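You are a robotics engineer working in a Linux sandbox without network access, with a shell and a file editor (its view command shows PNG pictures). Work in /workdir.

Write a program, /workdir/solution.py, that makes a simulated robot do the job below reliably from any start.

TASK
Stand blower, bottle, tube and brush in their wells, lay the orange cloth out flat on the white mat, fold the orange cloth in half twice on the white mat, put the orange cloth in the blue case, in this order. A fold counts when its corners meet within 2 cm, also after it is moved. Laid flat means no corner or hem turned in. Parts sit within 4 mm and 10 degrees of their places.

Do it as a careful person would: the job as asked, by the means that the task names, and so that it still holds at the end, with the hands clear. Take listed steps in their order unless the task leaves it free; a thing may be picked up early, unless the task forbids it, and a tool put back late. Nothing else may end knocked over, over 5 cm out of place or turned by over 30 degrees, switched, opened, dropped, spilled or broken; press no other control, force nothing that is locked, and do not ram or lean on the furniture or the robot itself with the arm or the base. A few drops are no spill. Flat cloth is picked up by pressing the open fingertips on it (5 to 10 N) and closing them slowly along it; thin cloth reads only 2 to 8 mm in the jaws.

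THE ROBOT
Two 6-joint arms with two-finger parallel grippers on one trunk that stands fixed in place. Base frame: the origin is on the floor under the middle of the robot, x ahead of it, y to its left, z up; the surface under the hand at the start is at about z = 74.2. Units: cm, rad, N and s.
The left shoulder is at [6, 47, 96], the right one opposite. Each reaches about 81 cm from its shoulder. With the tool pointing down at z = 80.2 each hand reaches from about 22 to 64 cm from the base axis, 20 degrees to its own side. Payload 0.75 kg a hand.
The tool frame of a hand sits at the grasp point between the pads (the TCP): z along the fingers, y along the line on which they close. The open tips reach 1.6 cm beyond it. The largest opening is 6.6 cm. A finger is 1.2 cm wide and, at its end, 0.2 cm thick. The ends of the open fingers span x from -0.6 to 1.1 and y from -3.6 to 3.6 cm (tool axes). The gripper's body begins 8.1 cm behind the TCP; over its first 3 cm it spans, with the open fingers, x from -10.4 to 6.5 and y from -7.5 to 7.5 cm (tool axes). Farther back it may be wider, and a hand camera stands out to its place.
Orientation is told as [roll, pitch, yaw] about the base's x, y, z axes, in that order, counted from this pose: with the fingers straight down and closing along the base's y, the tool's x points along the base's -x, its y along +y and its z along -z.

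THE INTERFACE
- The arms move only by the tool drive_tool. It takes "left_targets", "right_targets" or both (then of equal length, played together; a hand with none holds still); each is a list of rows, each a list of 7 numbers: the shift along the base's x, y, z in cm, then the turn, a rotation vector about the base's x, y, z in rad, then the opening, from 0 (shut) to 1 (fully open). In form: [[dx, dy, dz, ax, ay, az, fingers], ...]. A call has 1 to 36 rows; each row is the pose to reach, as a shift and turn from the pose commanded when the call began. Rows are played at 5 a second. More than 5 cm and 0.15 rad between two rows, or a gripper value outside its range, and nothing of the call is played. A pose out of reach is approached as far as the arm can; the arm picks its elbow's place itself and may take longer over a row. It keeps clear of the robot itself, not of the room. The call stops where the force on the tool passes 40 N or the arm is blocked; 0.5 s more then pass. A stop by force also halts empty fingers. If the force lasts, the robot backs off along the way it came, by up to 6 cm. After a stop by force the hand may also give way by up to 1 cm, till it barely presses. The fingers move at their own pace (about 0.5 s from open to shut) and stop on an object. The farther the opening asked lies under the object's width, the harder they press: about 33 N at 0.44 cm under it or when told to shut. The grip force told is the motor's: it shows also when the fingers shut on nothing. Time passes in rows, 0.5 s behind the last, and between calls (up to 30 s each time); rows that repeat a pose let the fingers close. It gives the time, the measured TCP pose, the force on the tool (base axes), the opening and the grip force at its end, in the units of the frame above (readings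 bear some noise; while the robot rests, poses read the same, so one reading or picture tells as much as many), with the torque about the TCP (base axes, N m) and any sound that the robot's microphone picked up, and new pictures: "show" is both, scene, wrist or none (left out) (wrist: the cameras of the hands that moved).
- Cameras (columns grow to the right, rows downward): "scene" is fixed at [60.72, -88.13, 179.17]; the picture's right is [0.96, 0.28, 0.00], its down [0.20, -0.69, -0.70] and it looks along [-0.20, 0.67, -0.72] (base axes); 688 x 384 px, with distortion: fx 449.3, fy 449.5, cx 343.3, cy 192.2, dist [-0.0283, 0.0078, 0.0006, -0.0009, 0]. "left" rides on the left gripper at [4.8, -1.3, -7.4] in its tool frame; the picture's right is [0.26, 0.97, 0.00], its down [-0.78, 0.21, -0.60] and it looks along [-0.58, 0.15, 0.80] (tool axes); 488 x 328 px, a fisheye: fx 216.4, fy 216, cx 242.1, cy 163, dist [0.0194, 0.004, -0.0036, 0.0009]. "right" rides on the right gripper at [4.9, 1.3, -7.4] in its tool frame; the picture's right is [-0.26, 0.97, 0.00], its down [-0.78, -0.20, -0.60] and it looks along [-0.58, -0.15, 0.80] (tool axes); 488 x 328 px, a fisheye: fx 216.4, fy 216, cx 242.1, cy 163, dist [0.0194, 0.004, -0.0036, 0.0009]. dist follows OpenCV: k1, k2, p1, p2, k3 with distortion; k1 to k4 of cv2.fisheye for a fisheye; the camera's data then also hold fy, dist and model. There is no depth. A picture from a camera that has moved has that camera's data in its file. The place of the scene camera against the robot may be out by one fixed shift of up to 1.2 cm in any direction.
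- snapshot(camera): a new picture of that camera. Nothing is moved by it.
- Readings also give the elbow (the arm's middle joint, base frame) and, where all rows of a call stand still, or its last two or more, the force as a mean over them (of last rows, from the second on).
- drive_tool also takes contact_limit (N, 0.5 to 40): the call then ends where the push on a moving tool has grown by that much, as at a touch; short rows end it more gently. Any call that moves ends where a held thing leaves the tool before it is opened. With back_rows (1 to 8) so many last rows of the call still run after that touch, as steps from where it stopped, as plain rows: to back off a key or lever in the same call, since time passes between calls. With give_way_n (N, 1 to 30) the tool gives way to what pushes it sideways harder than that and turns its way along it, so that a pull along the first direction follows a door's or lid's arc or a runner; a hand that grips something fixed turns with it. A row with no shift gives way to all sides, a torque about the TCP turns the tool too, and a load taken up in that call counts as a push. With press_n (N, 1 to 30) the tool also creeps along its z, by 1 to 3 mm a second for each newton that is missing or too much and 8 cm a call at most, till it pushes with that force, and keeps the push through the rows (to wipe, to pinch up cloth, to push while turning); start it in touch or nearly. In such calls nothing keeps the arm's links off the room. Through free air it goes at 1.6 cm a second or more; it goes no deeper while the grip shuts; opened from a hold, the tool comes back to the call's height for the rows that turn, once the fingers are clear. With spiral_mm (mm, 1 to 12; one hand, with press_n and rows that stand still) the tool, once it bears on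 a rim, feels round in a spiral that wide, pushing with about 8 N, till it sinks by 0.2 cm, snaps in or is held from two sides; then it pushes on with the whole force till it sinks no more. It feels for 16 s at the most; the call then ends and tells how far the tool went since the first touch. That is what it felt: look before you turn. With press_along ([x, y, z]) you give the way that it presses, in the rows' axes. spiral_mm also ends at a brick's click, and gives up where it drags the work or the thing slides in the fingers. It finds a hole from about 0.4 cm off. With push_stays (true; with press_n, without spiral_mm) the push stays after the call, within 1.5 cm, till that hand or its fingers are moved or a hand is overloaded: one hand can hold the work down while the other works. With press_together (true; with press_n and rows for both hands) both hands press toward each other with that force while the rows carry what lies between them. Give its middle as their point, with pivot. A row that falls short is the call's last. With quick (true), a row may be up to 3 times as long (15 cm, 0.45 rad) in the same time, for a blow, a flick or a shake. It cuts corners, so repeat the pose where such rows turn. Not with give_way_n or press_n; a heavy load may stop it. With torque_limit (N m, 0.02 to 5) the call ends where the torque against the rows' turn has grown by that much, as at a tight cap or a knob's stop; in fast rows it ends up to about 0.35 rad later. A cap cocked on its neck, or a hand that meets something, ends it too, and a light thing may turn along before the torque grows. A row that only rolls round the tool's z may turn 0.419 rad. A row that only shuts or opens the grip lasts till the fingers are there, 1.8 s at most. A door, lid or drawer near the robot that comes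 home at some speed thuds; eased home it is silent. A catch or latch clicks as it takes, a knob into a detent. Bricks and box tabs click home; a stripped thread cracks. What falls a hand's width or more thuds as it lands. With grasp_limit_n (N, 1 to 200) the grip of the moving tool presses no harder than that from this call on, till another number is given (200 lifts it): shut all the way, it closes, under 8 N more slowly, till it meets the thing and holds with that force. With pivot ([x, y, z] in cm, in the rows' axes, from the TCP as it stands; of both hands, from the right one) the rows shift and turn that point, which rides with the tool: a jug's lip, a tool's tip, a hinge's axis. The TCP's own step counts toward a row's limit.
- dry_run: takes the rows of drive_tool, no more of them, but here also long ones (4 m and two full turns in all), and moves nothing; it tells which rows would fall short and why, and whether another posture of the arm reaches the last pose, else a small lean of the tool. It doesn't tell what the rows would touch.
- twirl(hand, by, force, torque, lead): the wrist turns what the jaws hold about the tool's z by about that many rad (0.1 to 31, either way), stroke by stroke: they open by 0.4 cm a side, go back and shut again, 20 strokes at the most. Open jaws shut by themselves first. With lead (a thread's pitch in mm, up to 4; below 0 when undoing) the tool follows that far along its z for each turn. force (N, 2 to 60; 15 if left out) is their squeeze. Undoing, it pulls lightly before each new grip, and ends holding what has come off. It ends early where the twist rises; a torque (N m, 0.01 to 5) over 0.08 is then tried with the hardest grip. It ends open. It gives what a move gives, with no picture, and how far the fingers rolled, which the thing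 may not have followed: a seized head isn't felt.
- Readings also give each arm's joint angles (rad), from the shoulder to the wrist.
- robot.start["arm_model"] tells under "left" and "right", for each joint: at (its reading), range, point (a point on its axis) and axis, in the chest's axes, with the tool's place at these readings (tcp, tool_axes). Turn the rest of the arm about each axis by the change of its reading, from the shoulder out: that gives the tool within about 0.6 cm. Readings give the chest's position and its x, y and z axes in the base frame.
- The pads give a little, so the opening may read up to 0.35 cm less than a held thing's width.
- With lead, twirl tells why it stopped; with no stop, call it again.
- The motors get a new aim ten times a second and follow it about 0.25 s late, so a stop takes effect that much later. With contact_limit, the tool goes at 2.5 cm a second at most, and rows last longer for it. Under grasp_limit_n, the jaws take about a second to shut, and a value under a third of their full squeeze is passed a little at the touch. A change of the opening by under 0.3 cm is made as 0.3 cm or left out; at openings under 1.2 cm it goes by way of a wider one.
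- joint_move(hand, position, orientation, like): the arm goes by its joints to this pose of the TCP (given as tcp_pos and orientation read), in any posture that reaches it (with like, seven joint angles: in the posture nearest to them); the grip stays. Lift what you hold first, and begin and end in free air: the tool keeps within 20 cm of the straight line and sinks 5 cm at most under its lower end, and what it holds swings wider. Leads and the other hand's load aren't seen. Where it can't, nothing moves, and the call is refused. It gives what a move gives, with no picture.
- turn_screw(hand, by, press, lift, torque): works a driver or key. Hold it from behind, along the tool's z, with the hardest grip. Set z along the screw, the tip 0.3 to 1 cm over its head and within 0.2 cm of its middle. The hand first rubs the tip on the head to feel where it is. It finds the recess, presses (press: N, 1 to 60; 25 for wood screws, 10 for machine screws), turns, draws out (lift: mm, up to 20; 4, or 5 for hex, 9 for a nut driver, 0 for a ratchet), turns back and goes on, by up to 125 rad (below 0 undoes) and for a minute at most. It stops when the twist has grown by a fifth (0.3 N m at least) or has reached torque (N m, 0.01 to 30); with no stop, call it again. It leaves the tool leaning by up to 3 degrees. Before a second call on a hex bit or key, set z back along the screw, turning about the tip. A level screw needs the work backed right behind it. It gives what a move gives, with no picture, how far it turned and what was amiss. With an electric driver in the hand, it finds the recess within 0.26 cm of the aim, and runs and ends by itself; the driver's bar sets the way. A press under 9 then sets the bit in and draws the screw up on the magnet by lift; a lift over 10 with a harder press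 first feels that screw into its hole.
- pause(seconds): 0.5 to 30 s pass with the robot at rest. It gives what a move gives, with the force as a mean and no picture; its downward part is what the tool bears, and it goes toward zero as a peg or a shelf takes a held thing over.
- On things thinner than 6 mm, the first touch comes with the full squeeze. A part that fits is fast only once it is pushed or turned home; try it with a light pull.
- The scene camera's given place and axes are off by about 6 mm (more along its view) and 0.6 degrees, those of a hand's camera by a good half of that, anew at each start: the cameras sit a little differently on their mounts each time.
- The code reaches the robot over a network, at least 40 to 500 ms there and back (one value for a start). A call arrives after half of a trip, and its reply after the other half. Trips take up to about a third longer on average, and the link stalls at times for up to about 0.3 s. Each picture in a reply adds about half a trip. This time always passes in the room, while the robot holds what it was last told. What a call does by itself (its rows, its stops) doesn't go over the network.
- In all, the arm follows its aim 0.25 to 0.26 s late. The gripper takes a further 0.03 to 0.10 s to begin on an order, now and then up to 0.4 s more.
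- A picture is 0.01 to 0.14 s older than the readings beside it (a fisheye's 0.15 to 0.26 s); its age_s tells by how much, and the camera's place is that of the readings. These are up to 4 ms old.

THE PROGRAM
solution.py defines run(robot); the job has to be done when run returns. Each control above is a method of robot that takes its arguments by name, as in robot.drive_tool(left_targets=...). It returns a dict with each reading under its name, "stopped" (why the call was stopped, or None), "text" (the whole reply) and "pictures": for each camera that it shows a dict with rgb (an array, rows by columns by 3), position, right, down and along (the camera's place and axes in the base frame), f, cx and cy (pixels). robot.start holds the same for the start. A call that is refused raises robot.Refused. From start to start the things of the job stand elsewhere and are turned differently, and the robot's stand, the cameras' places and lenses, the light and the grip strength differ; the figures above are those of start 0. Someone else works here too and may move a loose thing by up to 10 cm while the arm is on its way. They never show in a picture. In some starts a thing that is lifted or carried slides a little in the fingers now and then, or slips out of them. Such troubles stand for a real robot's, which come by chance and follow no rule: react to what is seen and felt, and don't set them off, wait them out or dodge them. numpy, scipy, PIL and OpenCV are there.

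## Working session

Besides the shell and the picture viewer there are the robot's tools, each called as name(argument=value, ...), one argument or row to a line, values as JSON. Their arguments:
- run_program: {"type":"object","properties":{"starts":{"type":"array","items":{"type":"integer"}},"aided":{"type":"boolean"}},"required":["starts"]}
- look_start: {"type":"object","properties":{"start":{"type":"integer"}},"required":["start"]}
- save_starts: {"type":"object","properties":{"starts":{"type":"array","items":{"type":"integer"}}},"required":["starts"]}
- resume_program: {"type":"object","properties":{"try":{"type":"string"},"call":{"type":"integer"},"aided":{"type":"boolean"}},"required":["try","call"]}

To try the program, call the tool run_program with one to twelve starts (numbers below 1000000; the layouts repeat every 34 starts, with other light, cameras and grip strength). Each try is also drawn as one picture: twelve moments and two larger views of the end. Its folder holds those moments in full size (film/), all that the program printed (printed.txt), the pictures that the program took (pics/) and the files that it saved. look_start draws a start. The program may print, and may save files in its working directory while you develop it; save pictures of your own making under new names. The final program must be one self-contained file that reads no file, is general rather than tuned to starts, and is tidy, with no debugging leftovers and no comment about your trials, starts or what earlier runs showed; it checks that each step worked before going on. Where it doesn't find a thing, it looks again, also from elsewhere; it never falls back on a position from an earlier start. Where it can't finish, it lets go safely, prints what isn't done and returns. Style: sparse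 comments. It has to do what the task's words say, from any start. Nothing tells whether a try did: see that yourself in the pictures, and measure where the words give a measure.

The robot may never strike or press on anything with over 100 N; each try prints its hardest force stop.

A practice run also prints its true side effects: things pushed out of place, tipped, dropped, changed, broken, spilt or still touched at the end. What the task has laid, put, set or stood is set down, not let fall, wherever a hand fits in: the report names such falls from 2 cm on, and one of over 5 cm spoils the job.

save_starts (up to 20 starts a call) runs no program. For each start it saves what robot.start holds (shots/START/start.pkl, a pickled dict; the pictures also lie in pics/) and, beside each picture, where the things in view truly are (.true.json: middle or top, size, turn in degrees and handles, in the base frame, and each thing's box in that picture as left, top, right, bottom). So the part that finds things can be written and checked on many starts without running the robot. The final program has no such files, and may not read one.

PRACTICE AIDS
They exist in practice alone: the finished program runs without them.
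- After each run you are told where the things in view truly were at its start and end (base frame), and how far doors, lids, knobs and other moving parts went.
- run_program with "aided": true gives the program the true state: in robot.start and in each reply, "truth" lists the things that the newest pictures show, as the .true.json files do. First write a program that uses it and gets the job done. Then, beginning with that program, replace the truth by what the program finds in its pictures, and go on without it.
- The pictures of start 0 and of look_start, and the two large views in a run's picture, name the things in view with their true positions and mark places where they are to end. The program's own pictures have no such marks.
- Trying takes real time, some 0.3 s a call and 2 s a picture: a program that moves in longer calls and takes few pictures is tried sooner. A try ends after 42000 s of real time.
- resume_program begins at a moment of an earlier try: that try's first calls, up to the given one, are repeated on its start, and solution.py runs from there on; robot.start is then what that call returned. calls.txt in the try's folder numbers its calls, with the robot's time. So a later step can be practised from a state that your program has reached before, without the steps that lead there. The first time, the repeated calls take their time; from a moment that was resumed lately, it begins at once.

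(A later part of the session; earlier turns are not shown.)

resume_program(
  try="034_start3",
  call=374,
  aided=true,
)

```text
start 3: the program ran to its end; ended at 927 s after 135 calls; force stops 0; side effects: none; picture: runs/045_start3/film.png
truly, at the start (base frame, cm): black air blower middle [65.7, 27.0, 79.4], turned -166.0 degrees; white spray bottle middle [56.9, 35.1, 79.1], turned 154.0 degrees; yellow swab tube middle [44.6, 55.5, 78.2], turned 93.0 degrees; red keyboard brush middle [54.5, 29.1, 78.6], turned -87.0 degrees; orange cloth middle [31.4, 35.8, 75.7], its own corners [[27.6, 35.3, 74.1], [34.2, 29.2, 74.1], [34.2, 30.2, 76.7], [34.9, 48.3, 74.2]], 24% lying open; white mat top [43.5, 6.0, 74.2], turned -90.0 degrees; blue case top [37.0, -27.5, 74.4], turned -90.0 degrees; blue case middle [40.2, -27.5, 75.5], turned -90.0 degrees
truly, at the end (base frame, cm): black air blower middle [51.3, -19.9, 79.8], turned 75.0 degrees; white spray bottle middle [51.5, -26.3, 79.5], turned 95.0 degrees; yellow swab tube middle [51.3, -31.6, 78.6], turned 29.0 degrees; red keyboard brush middle [51.4, -36.6, 79.0], turned -137.0 degrees; orange cloth middle [34.0, 5.8, 74.6], its own corners [[40.1, 20.8, 74.3], [40.3, -6.2, 74.3], [40.9, -8.5, 74.5], [39.3, 20.0, 74.6]], 49% lying open; white mat top [43.5, 6.0, 74.2], turned -90.0 degrees; blue case top [36.8, -27.9, 74.4], turned -90.0 degrees; blue case middle [40.0, -27.9, 75.5], turned -90.0 degrees
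FAILED Trouble('the cloth does not come right')
```

```bash
cd /workdir; python3 both.py
```

```text
runs/045_start3
SEEN 0 646.0 area 843 True (0.98, 75.7) 0:0.02*3 1:0.71*0 2:0.84*1 3:0.67*2
   shape 0 [29.34 29.52 29.47 28.21] [ 1.61  0.61 -0.02  0.64] 0.84 pairs [29.41 29.21 28.23 27.57 41.52 39.32] CALL [3]
STEP smooth
  down [-0.12  0.06  0.   74.38  6.3 ] [-0.03 -0.03  0.01 74.32  5.5 ]
  stroked 1.6 [(([-0.44, -0.46,  0.19]), ([ 2.7, -7.4,  5. ])), (([-0.33,  0.43,  0.07]), ([2.2, 8.4, 4.9]))] own [[60.5, -9.4, 74.5], [61.1, 20.0, 74.8], [31.8, 21.6, 74.2], [31.5, -8.7, 74.2]] open 1.0 top 75
SEEN 1 664.8 area 851 True (1.0, 75.1) 0:0.85*3 1:0.85*0 2:0.80*1 3:0.77*2
   shape 0 [29.06 29.21 29.48 28.85] [0.52 0.39 0.   0.24] 0.28 pairs [29.3  29.51 29.5  28.81 41.87 40.95] CALL [14]
STEP first_fold
  down [ 0.15 -0.26  0.38 74.42 11.2 ] [ 0.1  -0.03 -0.15 74.36  7.8 ]
  closing None [(0.25, 17.2), (0.25, 16.5)]
  pinched [(0.25, 16.4), (0.25, 16.9)] 677.7 own [[59.1, -9.6, 74.4], [59.6, 20.0, 74.7], [33.4, 20.9, 74.6], [33.3, -8.6, 74.3]] open 0.9 top 76.0
  hang own [[22.6, -12.2, 78.4], [22.8, 16.9, 78.2], [20.8, 17.1, 78.3], [22.3, -11.8, 79.1]] open 0.11 top 93.2 [0.25, 0.25]
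  down own [[29.4, -12.6, 74.3], [29.4, 17.3, 74.3], [28.9, 17.6, 74.6], [29.2, -11.8, 74.3]] open 0.49 top 76.6
SEEN 2 697.2 area 434 True (0.5, 75.7) 0:0.62*0 1:0.73 2:0.83 3:0.77*1
   shape 1 [14.62 28.97 14.93 30.  ] [1.02 0.15 0.25 0.53] 0.42 pairs [29.8   0.69 29.4   0.85 30.21 29.  ] CALL [31]
STEP second_fold
  down [ 0.04  0.24  0.78 74.45 14.1 ]
  closing None [(0.82, 32.9)]
  pinched [(0.82, 33.3)] 714.9 own [[28.8, -9.6, 74.3], [28.7, 15.8, 74.3], [28.3, 15.8, 74.9], [28.7, -8.7, 74.4]] open 0.44 top 77.1
  hang own [[34.0, 12.4, 76.5], [33.9, 12.6, 76.8], [31.3, 13.3, 77.9], [34.1, 12.2, 78.4]] open 0.1 top 92.6 [0.78]
  down own [[31.9, 5.7, 74.5], [30.7, 6.1, 74.3], [29.3, 5.9, 75.4], [31.2, 4.0, 75.4]] open 0.26 top 78.4
  case [ 36.7  -27.99  -0.  ] 0.5
SEEN 3 739.0 area 226 True (0.27, 76.9) 0:0.89 1:0.67 2:0.41 3:0.71
   shape 2 [15.14 14.67 15.47 15.27] [0.43 0.48 0.92 0.7 ] 0.3 pairs [1.32 1.93 2.69 2.05 2.83 2.51] CALL [52]
STEP stow
  down [-0.03  0.25  0.36 74.51  8.6 ]
  closing None [(0.4, 6.2)]
  pinched [(0.4, 6.0)] 755.1 own [[32.0, 7.0, 74.4], [30.6, 7.2, 74.3], [29.4, 5.6, 74.7], [30.4, 4.5, 74.6]] open 0.24 top 78.1
  hang own [[31.9, -12.7, 75.6], [31.6, -12.9, 75.6], [29.1, -10.9, 77.8], [30.4, -14.1, 78.1]] open 0.09 top 91.9 0.35 [ 0.29 -0.15  0.  ]
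  case [ 36.7  -28.02  -0.  ] 0.55
SEEN 4 791.9 area 253 True (0.27, 77.3) 0:0.79 1:0.47 2:0.10 3:0.00*1 4:0.00
   shape 2 [16.04 15.6  15.51 17.08] [0.37 0.95 0.08 1.98] 0.5 pairs [1.   3.17 0.75 4.02 3.71 3.61] CALL [83]
STEP spread_once
haul right [ 35.74 -27.78  74.2 ]
  down [ 0.07  0.   -0.06 74.63 14.3 ]
STOP 89 stopped in row 5 (right hand): the held thing left the tool; the commanded pose is now the measured one
  closing stopped in row 5 (right hand): the held thing left the tool; the commanded pose is now the measured one [(0.75, 0.0)]
  closing None [(0.35, 15.7)]
  pinched [(0.35, 16.2)] 807.2 own [[30.8, -20.4, 74.6], [30.1, -20.7, 74.5], [29.8, -26.0, 77.5], [29.4, -23.4, 75.8]] open 0.22 top 77.8
SEEN 5 833.6 area 166 True (0.21, 78.6) 0:0.00*0 1:0.01 2:0.00 3:0.83 4:0.71*2
   shape 0 [12.66 12.57 14.36 12.91] [1.37 2.51 0.39 0.89] 1.86 pairs [8.24 7.78 8.99 3.32 7.24 6.69] CALL [100]
STEP spread_once
drape 3 0 [-4.08  3.23] -3.01 -2.5
  down [ 0.   -0.16 -0.27 74.45  9.5 ]
  closing None [(0.4, 15.4)]
  pinched [(0.4, 15.7)] 854.3 own [[28.4, -0.3, 74.5], [35.1, 4.5, 74.6], [28.2, 8.5, 74.5], [31.6, -1.3, 74.4]] open 0.2 top 78.5
SEEN 6 879.5 area 339 True (0.41, 77.2) 0:0.61 1:0.17*0 2:0.85
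   shape 0 [16.21 19.82 15.18 28.57] [2.95 0.8  0.98 0.53] 1.49 pairs [20.16  3.67 19.09  2.02 19.04 19.85] CALL [118]
STEP spread_once
lay 2 0 0.4 False [0, 0] [-0.22 -0.77] -1.0
  down [ 0.1   0.09  0.01 74.41  9.4 ] [ 0.23  0.18  0.18 74.43  8.4 ]
  closing None [(0.25, 13.5), (0.23, 21.6)]
  pinched [(0.25, 13.6), (0.23, 16.9)] 892.9 own [[39.8, 21.0, 74.3], [34.5, 2.3, 75.2], [38.2, 2.6, 75.6], [38.0, 21.2, 74.3]] open 0.36 top 77.2
   pull 9.77 9.79 0.4
   pull 10.37 10.42 0.1
   pull 10.97 10.74 5.65
   pull 11.57 10.9 5.7
  hang own [[41.9, 20.0, 93.3], [42.6, -6.1, 93.8], [44.6, -5.4, 100.5], [44.3, 17.7, 99.8]] open 0.2 top 109.2
FAILED 927.0 Traceback (most recent call last):
  File "solution.py", line 2202, in record
    try: body(c)
         ~~~~^^^
  File "solution.py", line 2303, in body
    c.cloth_at=c.mat.point(2,0); c.pack_cloth(); c.park(*c.arms); log('DONE',c.reading['t'],c.ncalls)
                                 ~~~~~~~~~~~~^^
  File "solution.py", line 2020, in pack_cloth
    raise Trouble("the cloth does not come right")
<run_path>.Trouble: the cloth does not come right
```

View /workdir/v/a.png

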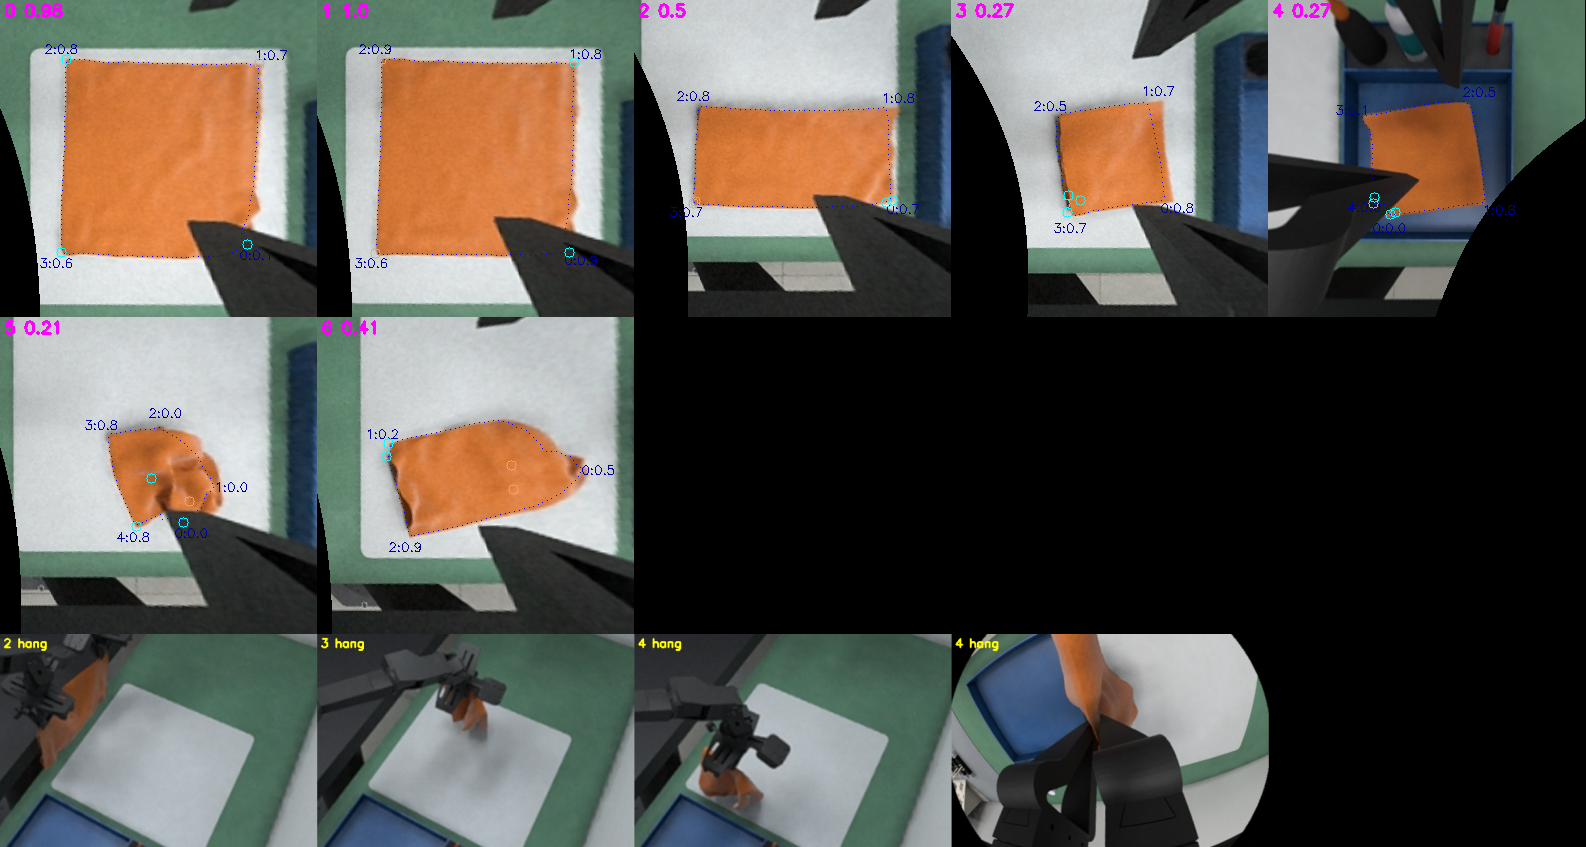

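```bash
cd /workdir; wc -l src/*.py *.py build.sh; cat build.sh; cat src/a_core.py
```

```text
   649 src/a_core.py
    90 src/b_survey.py
   217 src/c_things.py
   487 src/d_items.py
   128 src/e_outline.py
   314 src/f_cloth.py
    80 src/g_fold.py
    65 src/h_job.py
    15 src/z_run.py
    12 both.py
    67 cal1.py
    41 cal2.py
    36 cam0.py
     5 cloth.py
   268 dev.py
    18 e1.py
    13 e10.py
    12 e11.py
    23 e12.py
     7 e13.py
    16 e14.py
    15 e15.py
    18 e16.py
     9 e17.py
    16 e18.py
     2 e19.py
    23 e2.py
     6 e20.py
     8 e21.py
    14 e22.py
    11 e23.py
    11 e24.py
    25 e25.py
     9 e26.py
    20 e3.py
     7 e4.py
    15 e5.py
    22 e6.py
    11 e7.py
    15 e8.py
    11 e9.py
    10 full.py
    33 kin0.py
  2298 lib.py
    10 notes.py
  2304 solution.py
    14 t.py
    22 t2.py
     6 t3.py
     6 build.sh
  7534 total
#!/bin/bash
# usage: build.sh [experiment.py]
cd /workdir
if [ -n "$1" ]; then cat src/[a-y]_*.py dev.py "$1" > solution.py; else cat src/[a-z]_*.py | grep -v "#D$" > solution.py; fi
cat src/[a-y]_*.py dev.py > lib.py
python3 -c "import ast;ast.parse(open('solution.py').read())"
"""Packs a cleaning kit: four items into their wells, then a cloth, spread and folded twice, into the case."""
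import copy
import itertools

import cv2
import numpy as np
from scipy import ndimage, optimize
from scipy.spatial.transform import Rotation

TABLE_Z, MAT_Z = 74.0, 74.2
MAT_HALF = 19.5
NEAR_EDGE, FAR_WALL, SIDE_WALL = -23.5, 31.5, 61.5  # the table's bounds, from the middle of the mat
STAND_X, STAND_Z = 18.0, 83.4  # the front edge of the plate that carries the arms
UP = np.array([0.0, 0.0, 1.0])
TOOL_DOWN = np.diag([-1.0, 1.0, -1.0])
JOINTS = [0, 1, 3, 4, 5, 6]
FULL_OPEN = 6.6
HAND_LENGTH, EASY_REACH = 21.6, 57.5
TIP = np.array([0.26, 0.0, 1.6])


class Trouble(Exception):
    """A step that cannot be done."""


class OutOfReach(Trouble):
    pass


# ---------------------------------------------------------------- geometry

def rot(vector):
    return cv2.Rodrigues(np.asarray(vector, float))[0]


def rotvec(matrix):
    return Rotation.from_matrix(matrix).as_rotvec()


def orthonormal(matrix):
    u, _, v = np.linalg.svd(np.asarray(matrix, float))
    return u @ v


def norm(v):
    return np.linalg.norm(v, axis=-1)


def unit(v):
    v = np.asarray(v, float)
    return v / (norm(v)[..., None] + 1e-12)


def at_height(xy, z):
    xy = np.asarray(xy, float)
    return np.concatenate([xy[..., :2], np.broadcast_to(z, xy.shape[:-1])[..., None]], -1)


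def heading(angle):
    return np.array([np.cos(angle), np.sin(angle), 0.0])


def bearing(v):
    return np.arctan2(v[1], v[0])


def cross(a, b):
    return a[..., 0] * b[..., 1] - a[..., 1] * b[..., 0]


def wrap(angle, period=2 * np.pi):
    return (angle + period / 2) % period - period / 2


def attitude(yaw, tilt=0.0, roll=0.0):
    """Fingers down, swung by tilt towards the bearing yaw, then rolled about their own axis."""
    return rot(UP * yaw) @ rot([0, -tilt, 0]) @ rot(UP * roll) @ TOOL_DOWN


def sample(image, uv):
    uv = np.asarray(uv, np.float32)
    flat = uv.reshape(-1, 1, 2) if uv.ndim != 3 else uv
    out = cv2.remap(image, flat, None, cv2.INTER_LINEAR, borderValue=(np.nan,) * 4)
    return out.reshape(uv.shape[:-1] + image.shape[2:])


def peak(profile, score=None):
    """Sub-sample place and height of each row's maximum."""
    score = np.nan_to_num(profile if score is None else score)
    rows = np.arange(len(profile))
    j = np.clip(score.argmax(1), 1, profile.shape[1] - 2)
    a, b, c = (np.nan_to_num(profile[rows, j + k]) for k in (-1, 0, 1))
    shift = np.clip(0.5 * (a - c) / np.minimum(a - 2 * b + c, -1e-6), -1, 1)
    return j + shift, np.where((b >= a) & (b >= c), score[rows, j], 0)


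# ---------------------------------------------------------------- cameras

BLACK, WHITE, GREEN, TEAL, YELLOW, ORANGE, RED, BLUE = range(8)
# each colour as it is lit plainly, with a sheen, and in shade
PALETTE = np.array([[(32, 32, 32)] * 3, [(130, 130, 130)] * 3, [(82, 116, 95), (82, 116, 95), (40, 58, 46)],
                    [(35, 105, 102), (110, 152, 150), (32, 58, 56)], [(137, 115, 29), (190, 172, 100), (70, 58, 18)],
                    [(165, 88, 38), (190, 125, 85), (80, 42, 18)], [(100, 38, 32), (150, 90, 84), (55, 24, 21)],
                    [(70, 105, 155), (110, 135, 170), (25, 45, 75)]], np.float32)


def tint(rgb):
    level = rgb.mean(-1, keepdims=True)
    return np.concatenate([(rgb - level) / (3 * level + 12), 0.08 * np.log(np.clip(level, 32, 130))], -1)


def likeness(rgb):
    """How much each pixel is of each colour of the palette."""
    tints = tint(PALETTE).reshape(-1, 4)
    score = (tint(rgb) @ tints.T - 0.5 * norm(tints) ** 2) / 0.03**2
    score = np.exp(score.reshape(rgb.shape[:-1] + PALETTE.shape[:2]).max(-1) - score.max(-1, keepdims=True))
    return score / score.sum(-1, keepdims=True)


class View:
    """A picture with the pose of its camera."""

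    def __init__(self, picture):
        self.rgb = picture["rgb"]
        self.p = np.array(picture["position"], float)
        self.R = orthonormal(np.array([picture["right"], picture["down"], picture["along"]]).T)
        self.f = np.array([picture["f"], picture.get("fy", picture["f"])])
        self.c = np.array([picture["cx"], picture["cy"]])
        self.dist = np.r_[picture.get("dist", []), np.zeros(5)]
        self.fisheye = picture.get("model") == "fisheye"
        self.white = np.ones(3)
        self.hidden = None

    def placed(self, p, R):
        view = copy.copy(self)
        view.p, view.R = p, R
        return view

    def project(self, points):
        X = (np.asarray(points, float) - self.p) @ self.R
        k = self.dist
        if self.fisheye:
            r = np.hypot(X[..., 0], X[..., 1]) + 1e-9
            t = np.minimum(np.arctan2(r, X[..., 2]), 1.6)
            bent = t * (1 + t**2 * (k[0] + t**2 * (k[1] + t**2 * (k[2] + t**2 * k[3]))))
            return X[..., :2] * (bent / r)[..., None] * self.f + self.c
        depth = np.maximum(X[..., 2], 1.0)
        x, y = np.clip(X[..., 0] / depth, -2, 2), np.clip(X[..., 1] / depth, -2, 2)
        r2 = x * x + y * y
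        s = 1 + r2 * (k[0] + r2 * (k[1] + r2 * k[4]))
        return np.stack([x * s + 2 * k[2] * x * y + k[3] * (r2 + 2 * x * x),
                         y * s + k[2] * (r2 + 2 * y * y) + 2 * k[3] * x * y], -1) * self.f + self.c

    def rays(self, uv):
        m = (np.asarray(uv, float) - self.c) / self.f
        k = self.dist
        if self.fisheye:
            t = r = norm(m) + 1e-9
            for _ in range(5):
                t = r / (1 + t**2 * (k[0] + t**2 * (k[1] + t**2 * (k[2] + t**2 * k[3]))))
            return np.concatenate([m * (np.sin(t) / r)[..., None], np.cos(t)[..., None]], -1) @ self.R.T
        x, y = m[..., 0], m[..., 1]
        for _ in range(5):
            r2 = x * x + y * y
            s = 1 + r2 * (k[0] + r2 * (k[1] + r2 * k[4]))
            x, y = ((m[..., 0] - 2 * k[2] * x * y - k[3] * (r2 + 2 * x * x)) / s,
                    (m[..., 1] - k[2] * (r2 + 2 * y * y) - 2 * k[3] * x * y) / s)
        return unit(np.stack([x, y, np.ones_like(x)], -1)) @ self.R.T

    def on_plane(self, uv, z):
        ray = self.rays(uv)
        return self.p + ray * ((z - self.p[2]) / np.minimum(ray[..., 2], -1e-3))[..., None]

    def colours(self, blur=0.7):
        rgb = cv2.GaussianBlur(self.rgb.astype(np.float32), (0, 0), blur) / self.white.astype(np.float32)
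        if self.hidden is not None:
            rgb[self.hidden] = np.nan
        return rgb

    def across(self, points, tangents, reach):
        """Pixel strips that cross an outline from its left to its right."""
        uv = self.project(points)
        t = unit(self.project(points + 0.02 * unit(tangents)) - uv)
        normal = np.c_[-t[:, 1], t[:, 0]]
        steps = np.arange(-reach, reach + 0.1, 0.5)
        return uv, normal, steps, uv[:, None] + normal[:, None] * steps[None, :, None]

    def edges(self, points, outward, colours, reach):
        """Looks near these points for where their colours end; gives which were found, the pixels and normals."""
        uv, normal, steps, strips = self.across(points, np.cross(outward, points - self.p), reach + 4)
        rgb = sample(self.colours(0.5), strips)
        change = norm(rgb[:, 10:-6] - rgb[:, 6:-10])
        ends = (change > 7) & (change >= ndimage.maximum_filter1d(change, 3))
        if colours is not None:
            inner, outer = rgb[:, 4:-12] + 4, rgb[:, 12:-4] + 4
            brighter = np.log(inner.mean(-1) / outer.mean(-1)) * np.where(colours == BLACK, -1, 1)[:, None]
            richer = ((tint(inner) - tint(outer))[..., :3] * unit(tint(PALETTE[colours, :1])[..., :3])).sum(-1)
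            ends &= np.where(colours[:, None] <= WHITE, brighter > 0.12, richer > 0.02)
        j, height = peak(change, np.where(ends, np.sqrt(change) * (1 - 0.05 * np.abs(steps[8:-8])), 0))
        return height > 0, uv + normal * (steps[8] + 0.5 * j)[:, None], normal


def greenness(rgb):
    return (rgb[..., 1] - rgb[..., 0]) / (rgb.sum(-1) + 20)


class Grid:
    """A top view of a level plane; rows run along x and columns along y."""

    def __init__(self, centre, half, step):
        half = np.broadcast_to(half, 2)
        self.step = step
        self.origin = np.asarray(centre[:2], float) - half
        self.shape = tuple(int(round(2 * h / step)) + 1 for h in half)
        self.xy = self.origin + step * np.stack(np.indices(self.shape), -1)

    def draw(self, view, image, z):
        return sample(image, view.project(at_height(self.xy, z)))

    def cell(self, xy):
        return (np.asarray(xy)[..., :2] - self.origin) / self.step


# ---------------------------------------------------------------- the mat as a landmark

class Mat:
    def __init__(self, centre, yaw):
        self.centre, self.yaw = at_height(centre, MAT_Z), yaw
        self.R = rot(UP * yaw)
        along = np.arange(-17, 17.1)
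        sides = [heading(yaw + k * np.pi / 2) for k in range(4)]
        self.edge = np.vstack([self.centre + MAT_HALF * n + np.outer(along, np.cross(n, UP)) for n in sides])
        self.tangent = np.repeat([np.cross(n, UP) for n in sides], len(along), 0)

    def point(self, x, y, z=0.0):
        return self.centre + self.R @ np.array([x, y, z], float)

    def local(self, points):
        return (at_height(points, MAT_Z) - self.centre) @ self.R[:, :2]

    def ground(self, points):
        return np.where(np.abs(self.local(points)).max(-1) < MAT_HALF, MAT_Z, TABLE_Z)

    def on_table(self, points, margin=0.0):
        x, y = np.moveaxis(self.local(points), -1, 0)
        return (x > NEAR_EDGE + margin) & (x < FAR_WALL - margin) & (np.abs(y) < SIDE_WALL - margin)

    @classmethod
    def find(cls, views):
        """The best match of a white square in a green surround, or None."""
        grid = Grid((48, 0), (50, 60), 0.5)
        evidence = np.zeros((2,) + grid.shape, np.float32)
        for view in views:
            top = np.nan_to_num(grid.draw(view, view.colours(), MAT_Z))
            green = (greenness(top) > 0.075) & (top[..., 1] > top[..., 2])
            white = ~green & (top.min(-1) > 0.7 * top.max(-1)) & (top.min(-1) > 0.62 * np.percentile(top.min(-1), 95))
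            evidence += np.array([white, green]) * (1.0 if view.fisheye else 2.0)
        offsets = Grid((0, 0), 30, 0.5).xy
        best = (0.0, None, None)
        for yaw in np.radians(np.arange(-44, 46, 2)):
            reach = np.abs(offsets @ rot(UP * yaw)[:2, :2]).max(-1)
            inner = ((reach > MAT_HALF - 4) & (reach < MAT_HALF)).astype(np.float32)
            outer = ((reach > MAT_HALF) & (reach < MAT_HALF + 3)).astype(np.float32)
            sums = [cv2.filter2D(evidence[0] - evidence[1], -1, k / k.sum(), borderType=cv2.BORDER_CONSTANT)
                    for k in (inner, -outer)]
            score = np.minimum(sums[0], -sums[1]) + 0.5 * (sums[0] - sums[1])
            i = np.unravel_index(score.argmax(), score.shape)
            if score[i] > best[0]:
                best = (score[i], grid.xy[i], yaw)
        return cls(best[1], best[2]) if best[0] > 0.5 else None

    def edges_in(self, view, reach):
        """Edge points of the mat, the pixels where they show, and the edge normals there."""
        uv, normal, steps, strips = view.across(self.edge, self.tangent, reach + 4)
        rgb = sample(view.colours(), strips)
        red, green = rgb[..., 0], greenness(rgb)
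        fits = ((green[:, :-12] - green[:, 12:] > 0.05) & (green[:, :-12] > 0.07) & (np.abs(green[:, 12:]) < 0.07)
                & (red[:, 12:] > 1.5 * red[:, :-12]) & (red[:, :-12] > 15) & (rgb[:, :-12, 1] > rgb[:, :-12, 2]))
        rise = red[:, 8:-4] - red[:, 4:-8]
        j, height = peak(rise, np.where(fits, rise, 0))
        found = height > 8
        return self.edge[found], (uv + normal * (steps[6] + 0.5 * j)[:, None])[found], normal[found]

    def white_in(self, view):
        inside = self.centre + 0.85 * (self.edge - self.centre)
        rgb = sample(view.rgb.astype(np.float32), view.project(inside))
        rgb = rgb[(rgb.min(-1) > 70) & (rgb.min(-1) > 0.7 * rgb.max(-1)) & (rgb.max(-1) < 250)]
        return rgb / rgb.mean(-1, keepdims=True)


def finger_outline():
    """Points and tangents on the outline of the open fingertips, in tool axes."""
    runs = (([-0.22, 3.33, 1.59], [0.74, 3.33, 1.59], np.linspace(0.25, 0.75, 6), -1),
            ([-0.22, 3.33, 1.59], [-0.574, 3.425, 0.59], np.linspace(0.3, 3, 10), 1),
            ([0.74, 3.586, 1.59], [0.947, 4.005, 0.59], np.linspace(0.3, 2.5, 10), -1))
    points, tangents = [], []
    for side in (-1, 1):
        for a, b, steps, sense in runs:
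            a, b = np.multiply(a, [1, side, 1]), np.multiply(b, [1, side, 1])
            points += [a + (b - a) * t for t in steps]
            tangents += [(b - a) * sense * side] * len(steps)
    return np.array(points), np.array(tangents)


# ---------------------------------------------------------------- one arm

class Arm:
    """Kinematics, calibration and motion of one arm. Poses are true TCP poses unless named nominal."""

    # joint zeros, base shift, base tilt, link lengths, camera shift, camera turn, tool shift
    PRIOR = np.r_[0.04, 0.015, 0.015, [0.04] * 3, 2.0, 2.0, 0.6, [0.01] * 2, [0.2] * 2, [0.5] * 3, [0.006] * 3, [0.05] * 3]
    FRICTION = np.array([2.0, 19.5, 5.5, 2.0, 3.5, 1.0]) / 1000

    def __init__(self, rig, name):
        self.rig, self.name = rig, name
        self.side = 1 if name == "left" else -1
        start = rig.reading
        model = start["arm_model"][name]
        chest, axes = np.array(start["chest position"]), orthonormal(np.array(start["chest axes"]).T)
        self.q0 = np.array(model["at"])[JOINTS]
        self.limits = np.array(model["range"])[JOINTS]
        self.points = chest + np.array(model["point"])[JOINTS] @ axes.T
        self.axes = unit(np.array(model["axis"])[JOINTS]) @ axes.T
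        self.p0, self.R0 = chest + axes @ model["tcp"], axes @ orthonormal(np.array(model["tool_axes"]).T)
< truncated lines 383-427 >
...= rot([e[9], e[10], 0])
        t = self.shoulder - R @ self.shoulder + e[6:9]
        points, axes = np.empty((6, 3)), np.empty((6, 3))
        for i in range(6):
            if i in (2, 3):
                t = t + R @ unit(self.points[i] - self.points[i - 1]) * e[9 + i]
            points[i], axes[i] = R @ self.points[i] + t, R @ self.axes[i]
            R = R @ rot(self.axes[i] * (q[i] + e[i] - self.q0[i]))
            t = points[i] - R @ self.points[i]
        return R @ (self.p0 + self.R0 @ e[19:22]) + t, R @ self.R0, points, axes

    def nominal(self, q):
        return self.forward(q, np.zeros_like(self.errors))[:2]

    def inverse(self, p, R, q=None, slack=False):
        """Joint readings for a pose, well inside the joints' ranges, or None; with slack, near enough will do."""
        if q is None:
            yaw = bearing(p - 20 * R[:, 2] - self.shoulder)
            roll = rotvec(attitude(yaw).T @ R)[2]
            q = np.array([-self.side * yaw, 0.3, 1.3, 0, 1.2, roll * np.sign(self.axes[5] @ self.R0[:, 2])])
        low, high = self.limits[:, 0] + 0.08, self.limits[:, 1] - 0.08
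        low[2] = 0.3 if slack else 0.45
        for _ in range(25):
            now, turn, points, axes = self.forward(q)
            miss = np.r_[p - now, 20 * rotvec(R @ turn.T)]
            if np.abs(miss).max() < 0.005:
                return q
            J = np.vstack([np.cross(axes, now - points).T, 20 * axes.T])
            step = np.linalg.solve(J.T @ J + 0.05 * np.eye(6), J.T @ miss)
            q = np.clip(q + step * min(1, 0.5 / np.abs(step).max()), low, high)
        return q if slack and np.abs(miss).max() < 1.5 else None

    def leaning(self, tip, closing, leans):
        """The first of these leans (level vectors, rad) that leaves the arm an easy reach, else the best."""
        tilts = norm(leans)[:, None]
        along = unit(leans) * np.sin(tilts) - UP * np.cos(tilts)
        wrist = tip - HAND_LENGTH * along - self.shoulder - self.errors[6:9]
        reach = norm(wrist) + 0.25 * np.maximum(0.0, -wrist[:, 2])
        best = np.argmin(np.maximum(reach, EASY_REACH))
        z = along[best]
        y = unit(np.cross(z, heading(closing + np.pi / 2)))
        R = np.array([np.cross(y, z), y, z]).T
        return (tip - R @ TIP, R), reach[best]

    def hand(self, tip, closing, lean=np.zeros(3)):
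        """A pose with the fingertips at tip and tool y along the bearing closing, leaning out as far as the reach needs."""
        outward = heading(bearing(tip - self.shoulder))
        return self.leaning(tip, closing, lean + np.outer(np.linspace(0, 1.3, 200), outward))[0]

    def level_hand(self, tip, closing, lean=np.zeros(3)):
        """As hand, but with both fingertips at one height; None where no such pose reaches."""
        across = heading(closing + np.pi / 2)
        outward = across * np.sign(across @ (tip - self.shoulder))
        pose, reach = self.leaning(tip, closing, np.outer(np.arange(lean @ outward, 0.76, 0.02), outward))
        return pose if reach < EASY_REACH + 0.8 else None

    def reach(self, pose):
        """How far the wrist lies from the shoulder."""
        p, R = pose
        return norm(p + R @ TIP - HAND_LENGTH * R[:, 2] - self.shoulder - self.errors[6:9])

    def reaches(self, *poses):
        """Whether these poses keep the elbow and the wrist bent."""
        return all(self.reach(pose) < EASY_REACH + 0.8 and (q := self.inverse(*pose)) is not None and q[4] > 0.17 for pose in poses)

    def camera(self, p, R, errors=None):
        e = self.errors if errors is None else errors
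        return p + R @ (self.mount[0] + e[13:16]), R @ rot(e[16:19]) @ self.mount[1]

    def view(self, reading):
        view = View(reading["pictures"][self.name])
        view.q = np.array(reading[self.name + "_joint angles"])[JOINTS]
        view.opening = reading[self.name + "_opening"]
        view.white = self.white
        p, R = self.nominal(view.q)
        if self.mount is None:
            self.mount = R.T @ (view.p - p), R.T @ view.R
        view.hidden = self.hidden if view.opening > FULL_OPEN - 0.3 else None
        # the camera's given place is finer than the joint readings
        _, _, points, axes = self.forward(view.q, np.zeros_like(self.errors))
        J = np.vstack([np.cross(axes, view.p - points).T, 20 * axes.T])
        miss = np.r_[view.p - p - R @ self.mount[0], 20 * rotvec(view.R @ (R @ self.mount[1]).T)]
        view.q = view.q + np.linalg.solve(J.T @ J + 25 * np.eye(6), J.T @ miss)
        return self.corrected(view)

    def corrected(self, view, errors=None):
        tool = self.forward(view.q, errors)[:2]
        view = view.placed(*self.camera(*tool, errors))
        view.tool = tool
        return view

    # -- calibration

    def fit(self, scale):
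        def misses(e):
            parts = [e / self.PRIOR * scale]
            for view, (points, pixels, normal) in self.sightings:
                parts.append(0.5 * ((self.corrected(view, e).project(points) - pixels) * normal).sum(1))
            if self.finger_edges:
                view, points, pixels, normal = self.finger_edges
                seen = view.placed(*self.camera(np.zeros(3), np.eye(3), e)).project(points)
                parts.append(0.7 * ((seen - pixels) * normal).sum(1))
            return np.concatenate(parts)

        for _ in range(3):
            r = misses(self.errors)
            J = np.array([misses(self.errors + d) - r for d in np.diag(self.PRIOR * 0.01)]).T / 0.01
            weight = 1 / (1 + (r / scale) ** 2)
            weight[:len(self.PRIOR)] = 1
            self.errors = self.errors - self.PRIOR * np.linalg.solve(J.T * weight @ J, J.T * weight @ r)
        return np.median(np.abs(r[len(self.PRIOR):])) * 2

    def calibrate(self, views, mat):
        """Fits the arm's errors to the mat's edges and the outline of the fingers; gives the miss in pixels."""
        backdrop = np.percentile([view.rgb.mean(-1) for view in views], 80, axis=0).astype(np.float32)
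        backdrop = cv2.GaussianBlur(backdrop, (0, 0), 0.7)
        outline, tangents = finger_outline()
        for reach in (45, 25, 12, 5, 3):
            self.sightings = [(view, mat.edges_in(self.corrected(view), reach)) for view in views]
            if reach < 30:
                in_hand = views[0].placed(*self.camera(np.zeros(3), np.eye(3)))
                uv, normal, steps, strips = in_hand.across(outline, tangents, reach + 1)
                grey = sample(backdrop, strips)
                j, height = peak(grey[:, 4:] - grey[:, :-4])
                found = height > 8
                pixels = uv + normal * (steps[2] + 0.5 * j)[:, None]
                self.finger_edges = views[0], outline[found], pixels[found], normal[found]
            miss = self.fit(reach / 10)
        blobs = ndimage.label(backdrop < 0.4 * np.percentile(backdrop, 90))[0]
        rim = np.r_[blobs[-1], blobs[:, 0], blobs[:, -1]]
        self.hidden = ndimage.binary_dilation(ndimage.binary_fill_holes(np.isin(blobs, rim[rim > 0])), iterations=3)
        whites = np.vstack([mat.white_in(self.corrected(view)) for view in views])
        if len(whites) > 20:
            self.white = np.median(whites, 0)
        return miss if sum(len(s[1][0]) for s in self.sightings) > 150 else np.inf

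    # -- motion

    def lead(self, q, play):
        """How far the joints must be told past q to get there against sag and friction."""
        _, _, points, _ = self.forward(q)
        arm = norm((0.45 * points[2] + 0.55 * points[5] - self.shoulder)[:2])
        return q + self.FRICTION * play - np.array([0, 0.0006 * arm, 0, 0, 0, 0])

    def sweep(self, start, end, shares):
        """Poses on the way between two, swung about the shoulder and with the wrist kept off its stop."""
        ends = []
        for p, R in (start, end):
            yaw = bearing(p - self.shoulder)
            R = rot(-UP * yaw) @ R
            lean = unit(np.cross(R[:, 2], UP)) * np.arccos(np.clip(-R[2, 2], -1, 1))
            ends.append(np.r_[yaw, norm((p - self.shoulder)[:2]), p[2], lean, rotvec(rot(-lean) @ R @ TOOL_DOWN)[2]])
        change = ends[1] - ends[0]
        if abs(wrap(change[-1])) < 0.6:
            change[-1] = wrap(change[-1])
        return [(at_height(self.shoulder + x[1] * heading(x[0]), x[2]), rot(UP * x[0]) @ rot(x[3:6]) @ attitude(x[6]))
                for x in ends[0] + np.outer(shares, change)]

    def passes(self, start, end):
        return self.reaches(*self.sweep(start, end, np.linspace(0.1, 0.9, 9)))

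    def rows(self, poses, grips):
        """Rows of drive_tool that take the true tool through these poses, with the joints and their play at the end."""
        q, play = self.q, self.play
        p0, R0 = self.nominal(self.lead(q, play))
        rows, last = [], np.zeros(6)
        for (p, R), grip in zip(poses, grips):
            ahead = self.inverse(p, R, q, slack=True)
            if ahead is None:
                raise OutOfReach(f"the {self.name} hand cannot reach {np.round(p)}")
            play = np.clip(play + (ahead - q) / np.maximum(0.15 * self.FRICTION, 0.001), -1, 1)
            q = ahead
            p, R = self.nominal(self.lead(q, play))
            step = np.r_[p - p0, rotvec(R @ R0.T)] - last
            last = last + step / max(1, norm(step[:3]) / 4.9, norm(step[3:]) / 0.145)
            rows.append([*map(float, last), float(grip)])
        return rows, q, play


class Rig:
    """The robot: both arms, their cameras and the scene camera."""

    def __init__(self, robot):
        self.robot = robot
        self.reading = robot.start
        self.left, self.right = Arm(self, "left"), Arm(self, "right")
        self.arms = self.left, self.right
        self.scene_pose = None
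        self.scene_white = np.ones(3)

    def call(self, tool, **arguments):
        try:
            reply = getattr(self.robot, tool)(**arguments)
        except self.robot.Refused as refusal:
            raise Trouble(f"{tool} was refused: {refusal}") from refusal
        self.reading = {**self.reading, **reply}
        return reply

    def look(self, arm):
        return arm.view({**self.reading, **self.call("snapshot", camera=arm.name)})

    def scene(self, reply=None):
        view = View((reply or self.call("snapshot", camera="scene"))["pictures"]["scene"])
        view.white = self.scene_white
        return view.placed(*self.scene_pose) if self.scene_pose else view

    def follow(self, paths, grips=None, rest=1, **options):
        """Plays equally long lists of poses, one for each arm; gives the reason for a stop, if any."""
        grips = grips or {}
        paths = {arm: list(path) + [path[-1]] * rest for arm, path in paths.items()}
        count = len(next(iter(paths.values())))
        openings = {arm: np.r_[np.linspace(arm.grip, grips.get(arm, arm.grip), count - rest + 1)[1:],
                               [grips.get(arm, arm.grip)] * rest] for arm in paths}
        for arm, path in paths.items():
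            if count > 36:
                arm.rows(path, openings[arm])
        for part in np.array_split(np.arange(count), -(-count // 36)):
            before = {arm: arm.q for arm in paths}
            plans = {arm: arm.rows([path[i] for i in part], openings[arm][part]) for arm, path in paths.items()}
            reply = self.call("drive_tool", **{arm.name + "_targets": plan[0] for arm, plan in plans.items()}, **options)
            for arm, (_, q, play) in plans.items():
                # a joint that has not moved has only taken up play
                taken_up = np.clip(play + (q - arm.q) / arm.FRICTION, -1, 1)
                arm.play = play if reply["stopped"] else np.where(np.abs(arm.q - before[arm]) > 0.005, play, taken_up)
                arm.grip = openings[arm][part[-1]]
            if reply["stopped"]:
                return reply["stopped"]
        return None

    def move(self, routes, grips=None, step=2.5, rest=1, **options):
        """Sweeps each arm through its list of poses, all in step."""
        def rows_for(arm, leg):
            poses = arm.sweep(*routes[arm][leg:leg + 2], np.linspace(0, 1, 7))
            return 6 * max(max(norm(b[0] - a[0]) / step, norm(rotvec(b[1] @ a[1].T)) / min(0.1, 0.06 * step))
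                           for a, b in zip(poses, poses[1:]))

        routes = {arm: [arm.pose] + list(route) for arm, route in routes.items()}
        paths = {arm: [] for arm in routes}
        for leg in range(len(next(iter(routes.values()))) - 1):
            shares = np.linspace(0, 1, int(max(rows_for(arm, leg) for arm in routes)) + 2)[1:]
            for arm, route in routes.items():
                paths[arm] += arm.sweep(*route[leg:leg + 2], shares)
        return self.follow(paths, grips, rest, **options)

    def trace(self, routes, grips=None, step=2.0, rest=1, leans=None, **options):
        """Moves the fingertips through lists of (point, bearing of closing), all in step."""
        nodes, leans = {}, {**dict.fromkeys(routes, np.zeros(3)), **(leans or {})}
        for arm, route in routes.items():
            closing = route[0][1] + wrap(arm.closing - route[0][1])
            nodes[arm] = np.array([[*arm.tip, closing]] + [[*point, angle] for point, angle in route])
        misfit = {arm: rotvec(arm.pose[1] @ arm.hand(n[0, :3], n[0, 3], leans[arm])[1].T) for arm, n in nodes.items()}
        rows = np.max([np.maximum(norm(np.diff(n[:, :3], axis=0)) / step, np.abs(np.diff(n[:, 3])) / 0.09)
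                       for n in nodes.values()], axis=0)
        rows[0] = max(rows[0], max(norm(m) for m in misfit.values()) / 0.08, 1)
        marks = np.r_[0, np.cumsum(rows)]
        times = np.linspace(0, marks[-1], int(marks[-1]) + 2)[1:]
        paths = {arm: [] for arm in routes}
        for arm, n in nodes.items():
            for time in times:
                node = np.array([np.interp(time, marks, column) for column in n.T])
                R = rot(misfit[arm] * max(0, 1 - time / marks[1])) @ arm.hand(node[:3], node[3], leans[arm])[1]
                paths[arm].append((node[:3] - R @ TIP, R))
        return self.follow(paths, grips, rest, **options)

    def go(self, arm, *poses, grip=None, **options):
        return self.move({arm: poses}, None if grip is None else {arm: grip}, **options)

    def lower(self, arm, pose, heights, **options):
        """Comes down towards a pose in stages, each of which corrects what friction left of the last."""
        for height in heights:
            if self.go(arm, (pose[0] + height * UP, pose[1]), step=0.8, **options):
                return False
        return True

    def fingers(self, grips, rows=2, **options):
        """Sets the openings and leaves the arms as they are."""
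        targets = {arm.name + "_targets": [[0.0] * 6 + [float(g)] for g in np.r_[np.linspace(arm.grip, grip, rows + 1)[1:], grip]]
                   for arm, grip in grips.items()}
        for arm, grip in grips.items():
            arm.grip = grip
        return self.call("drive_tool", **targets, **options)
```

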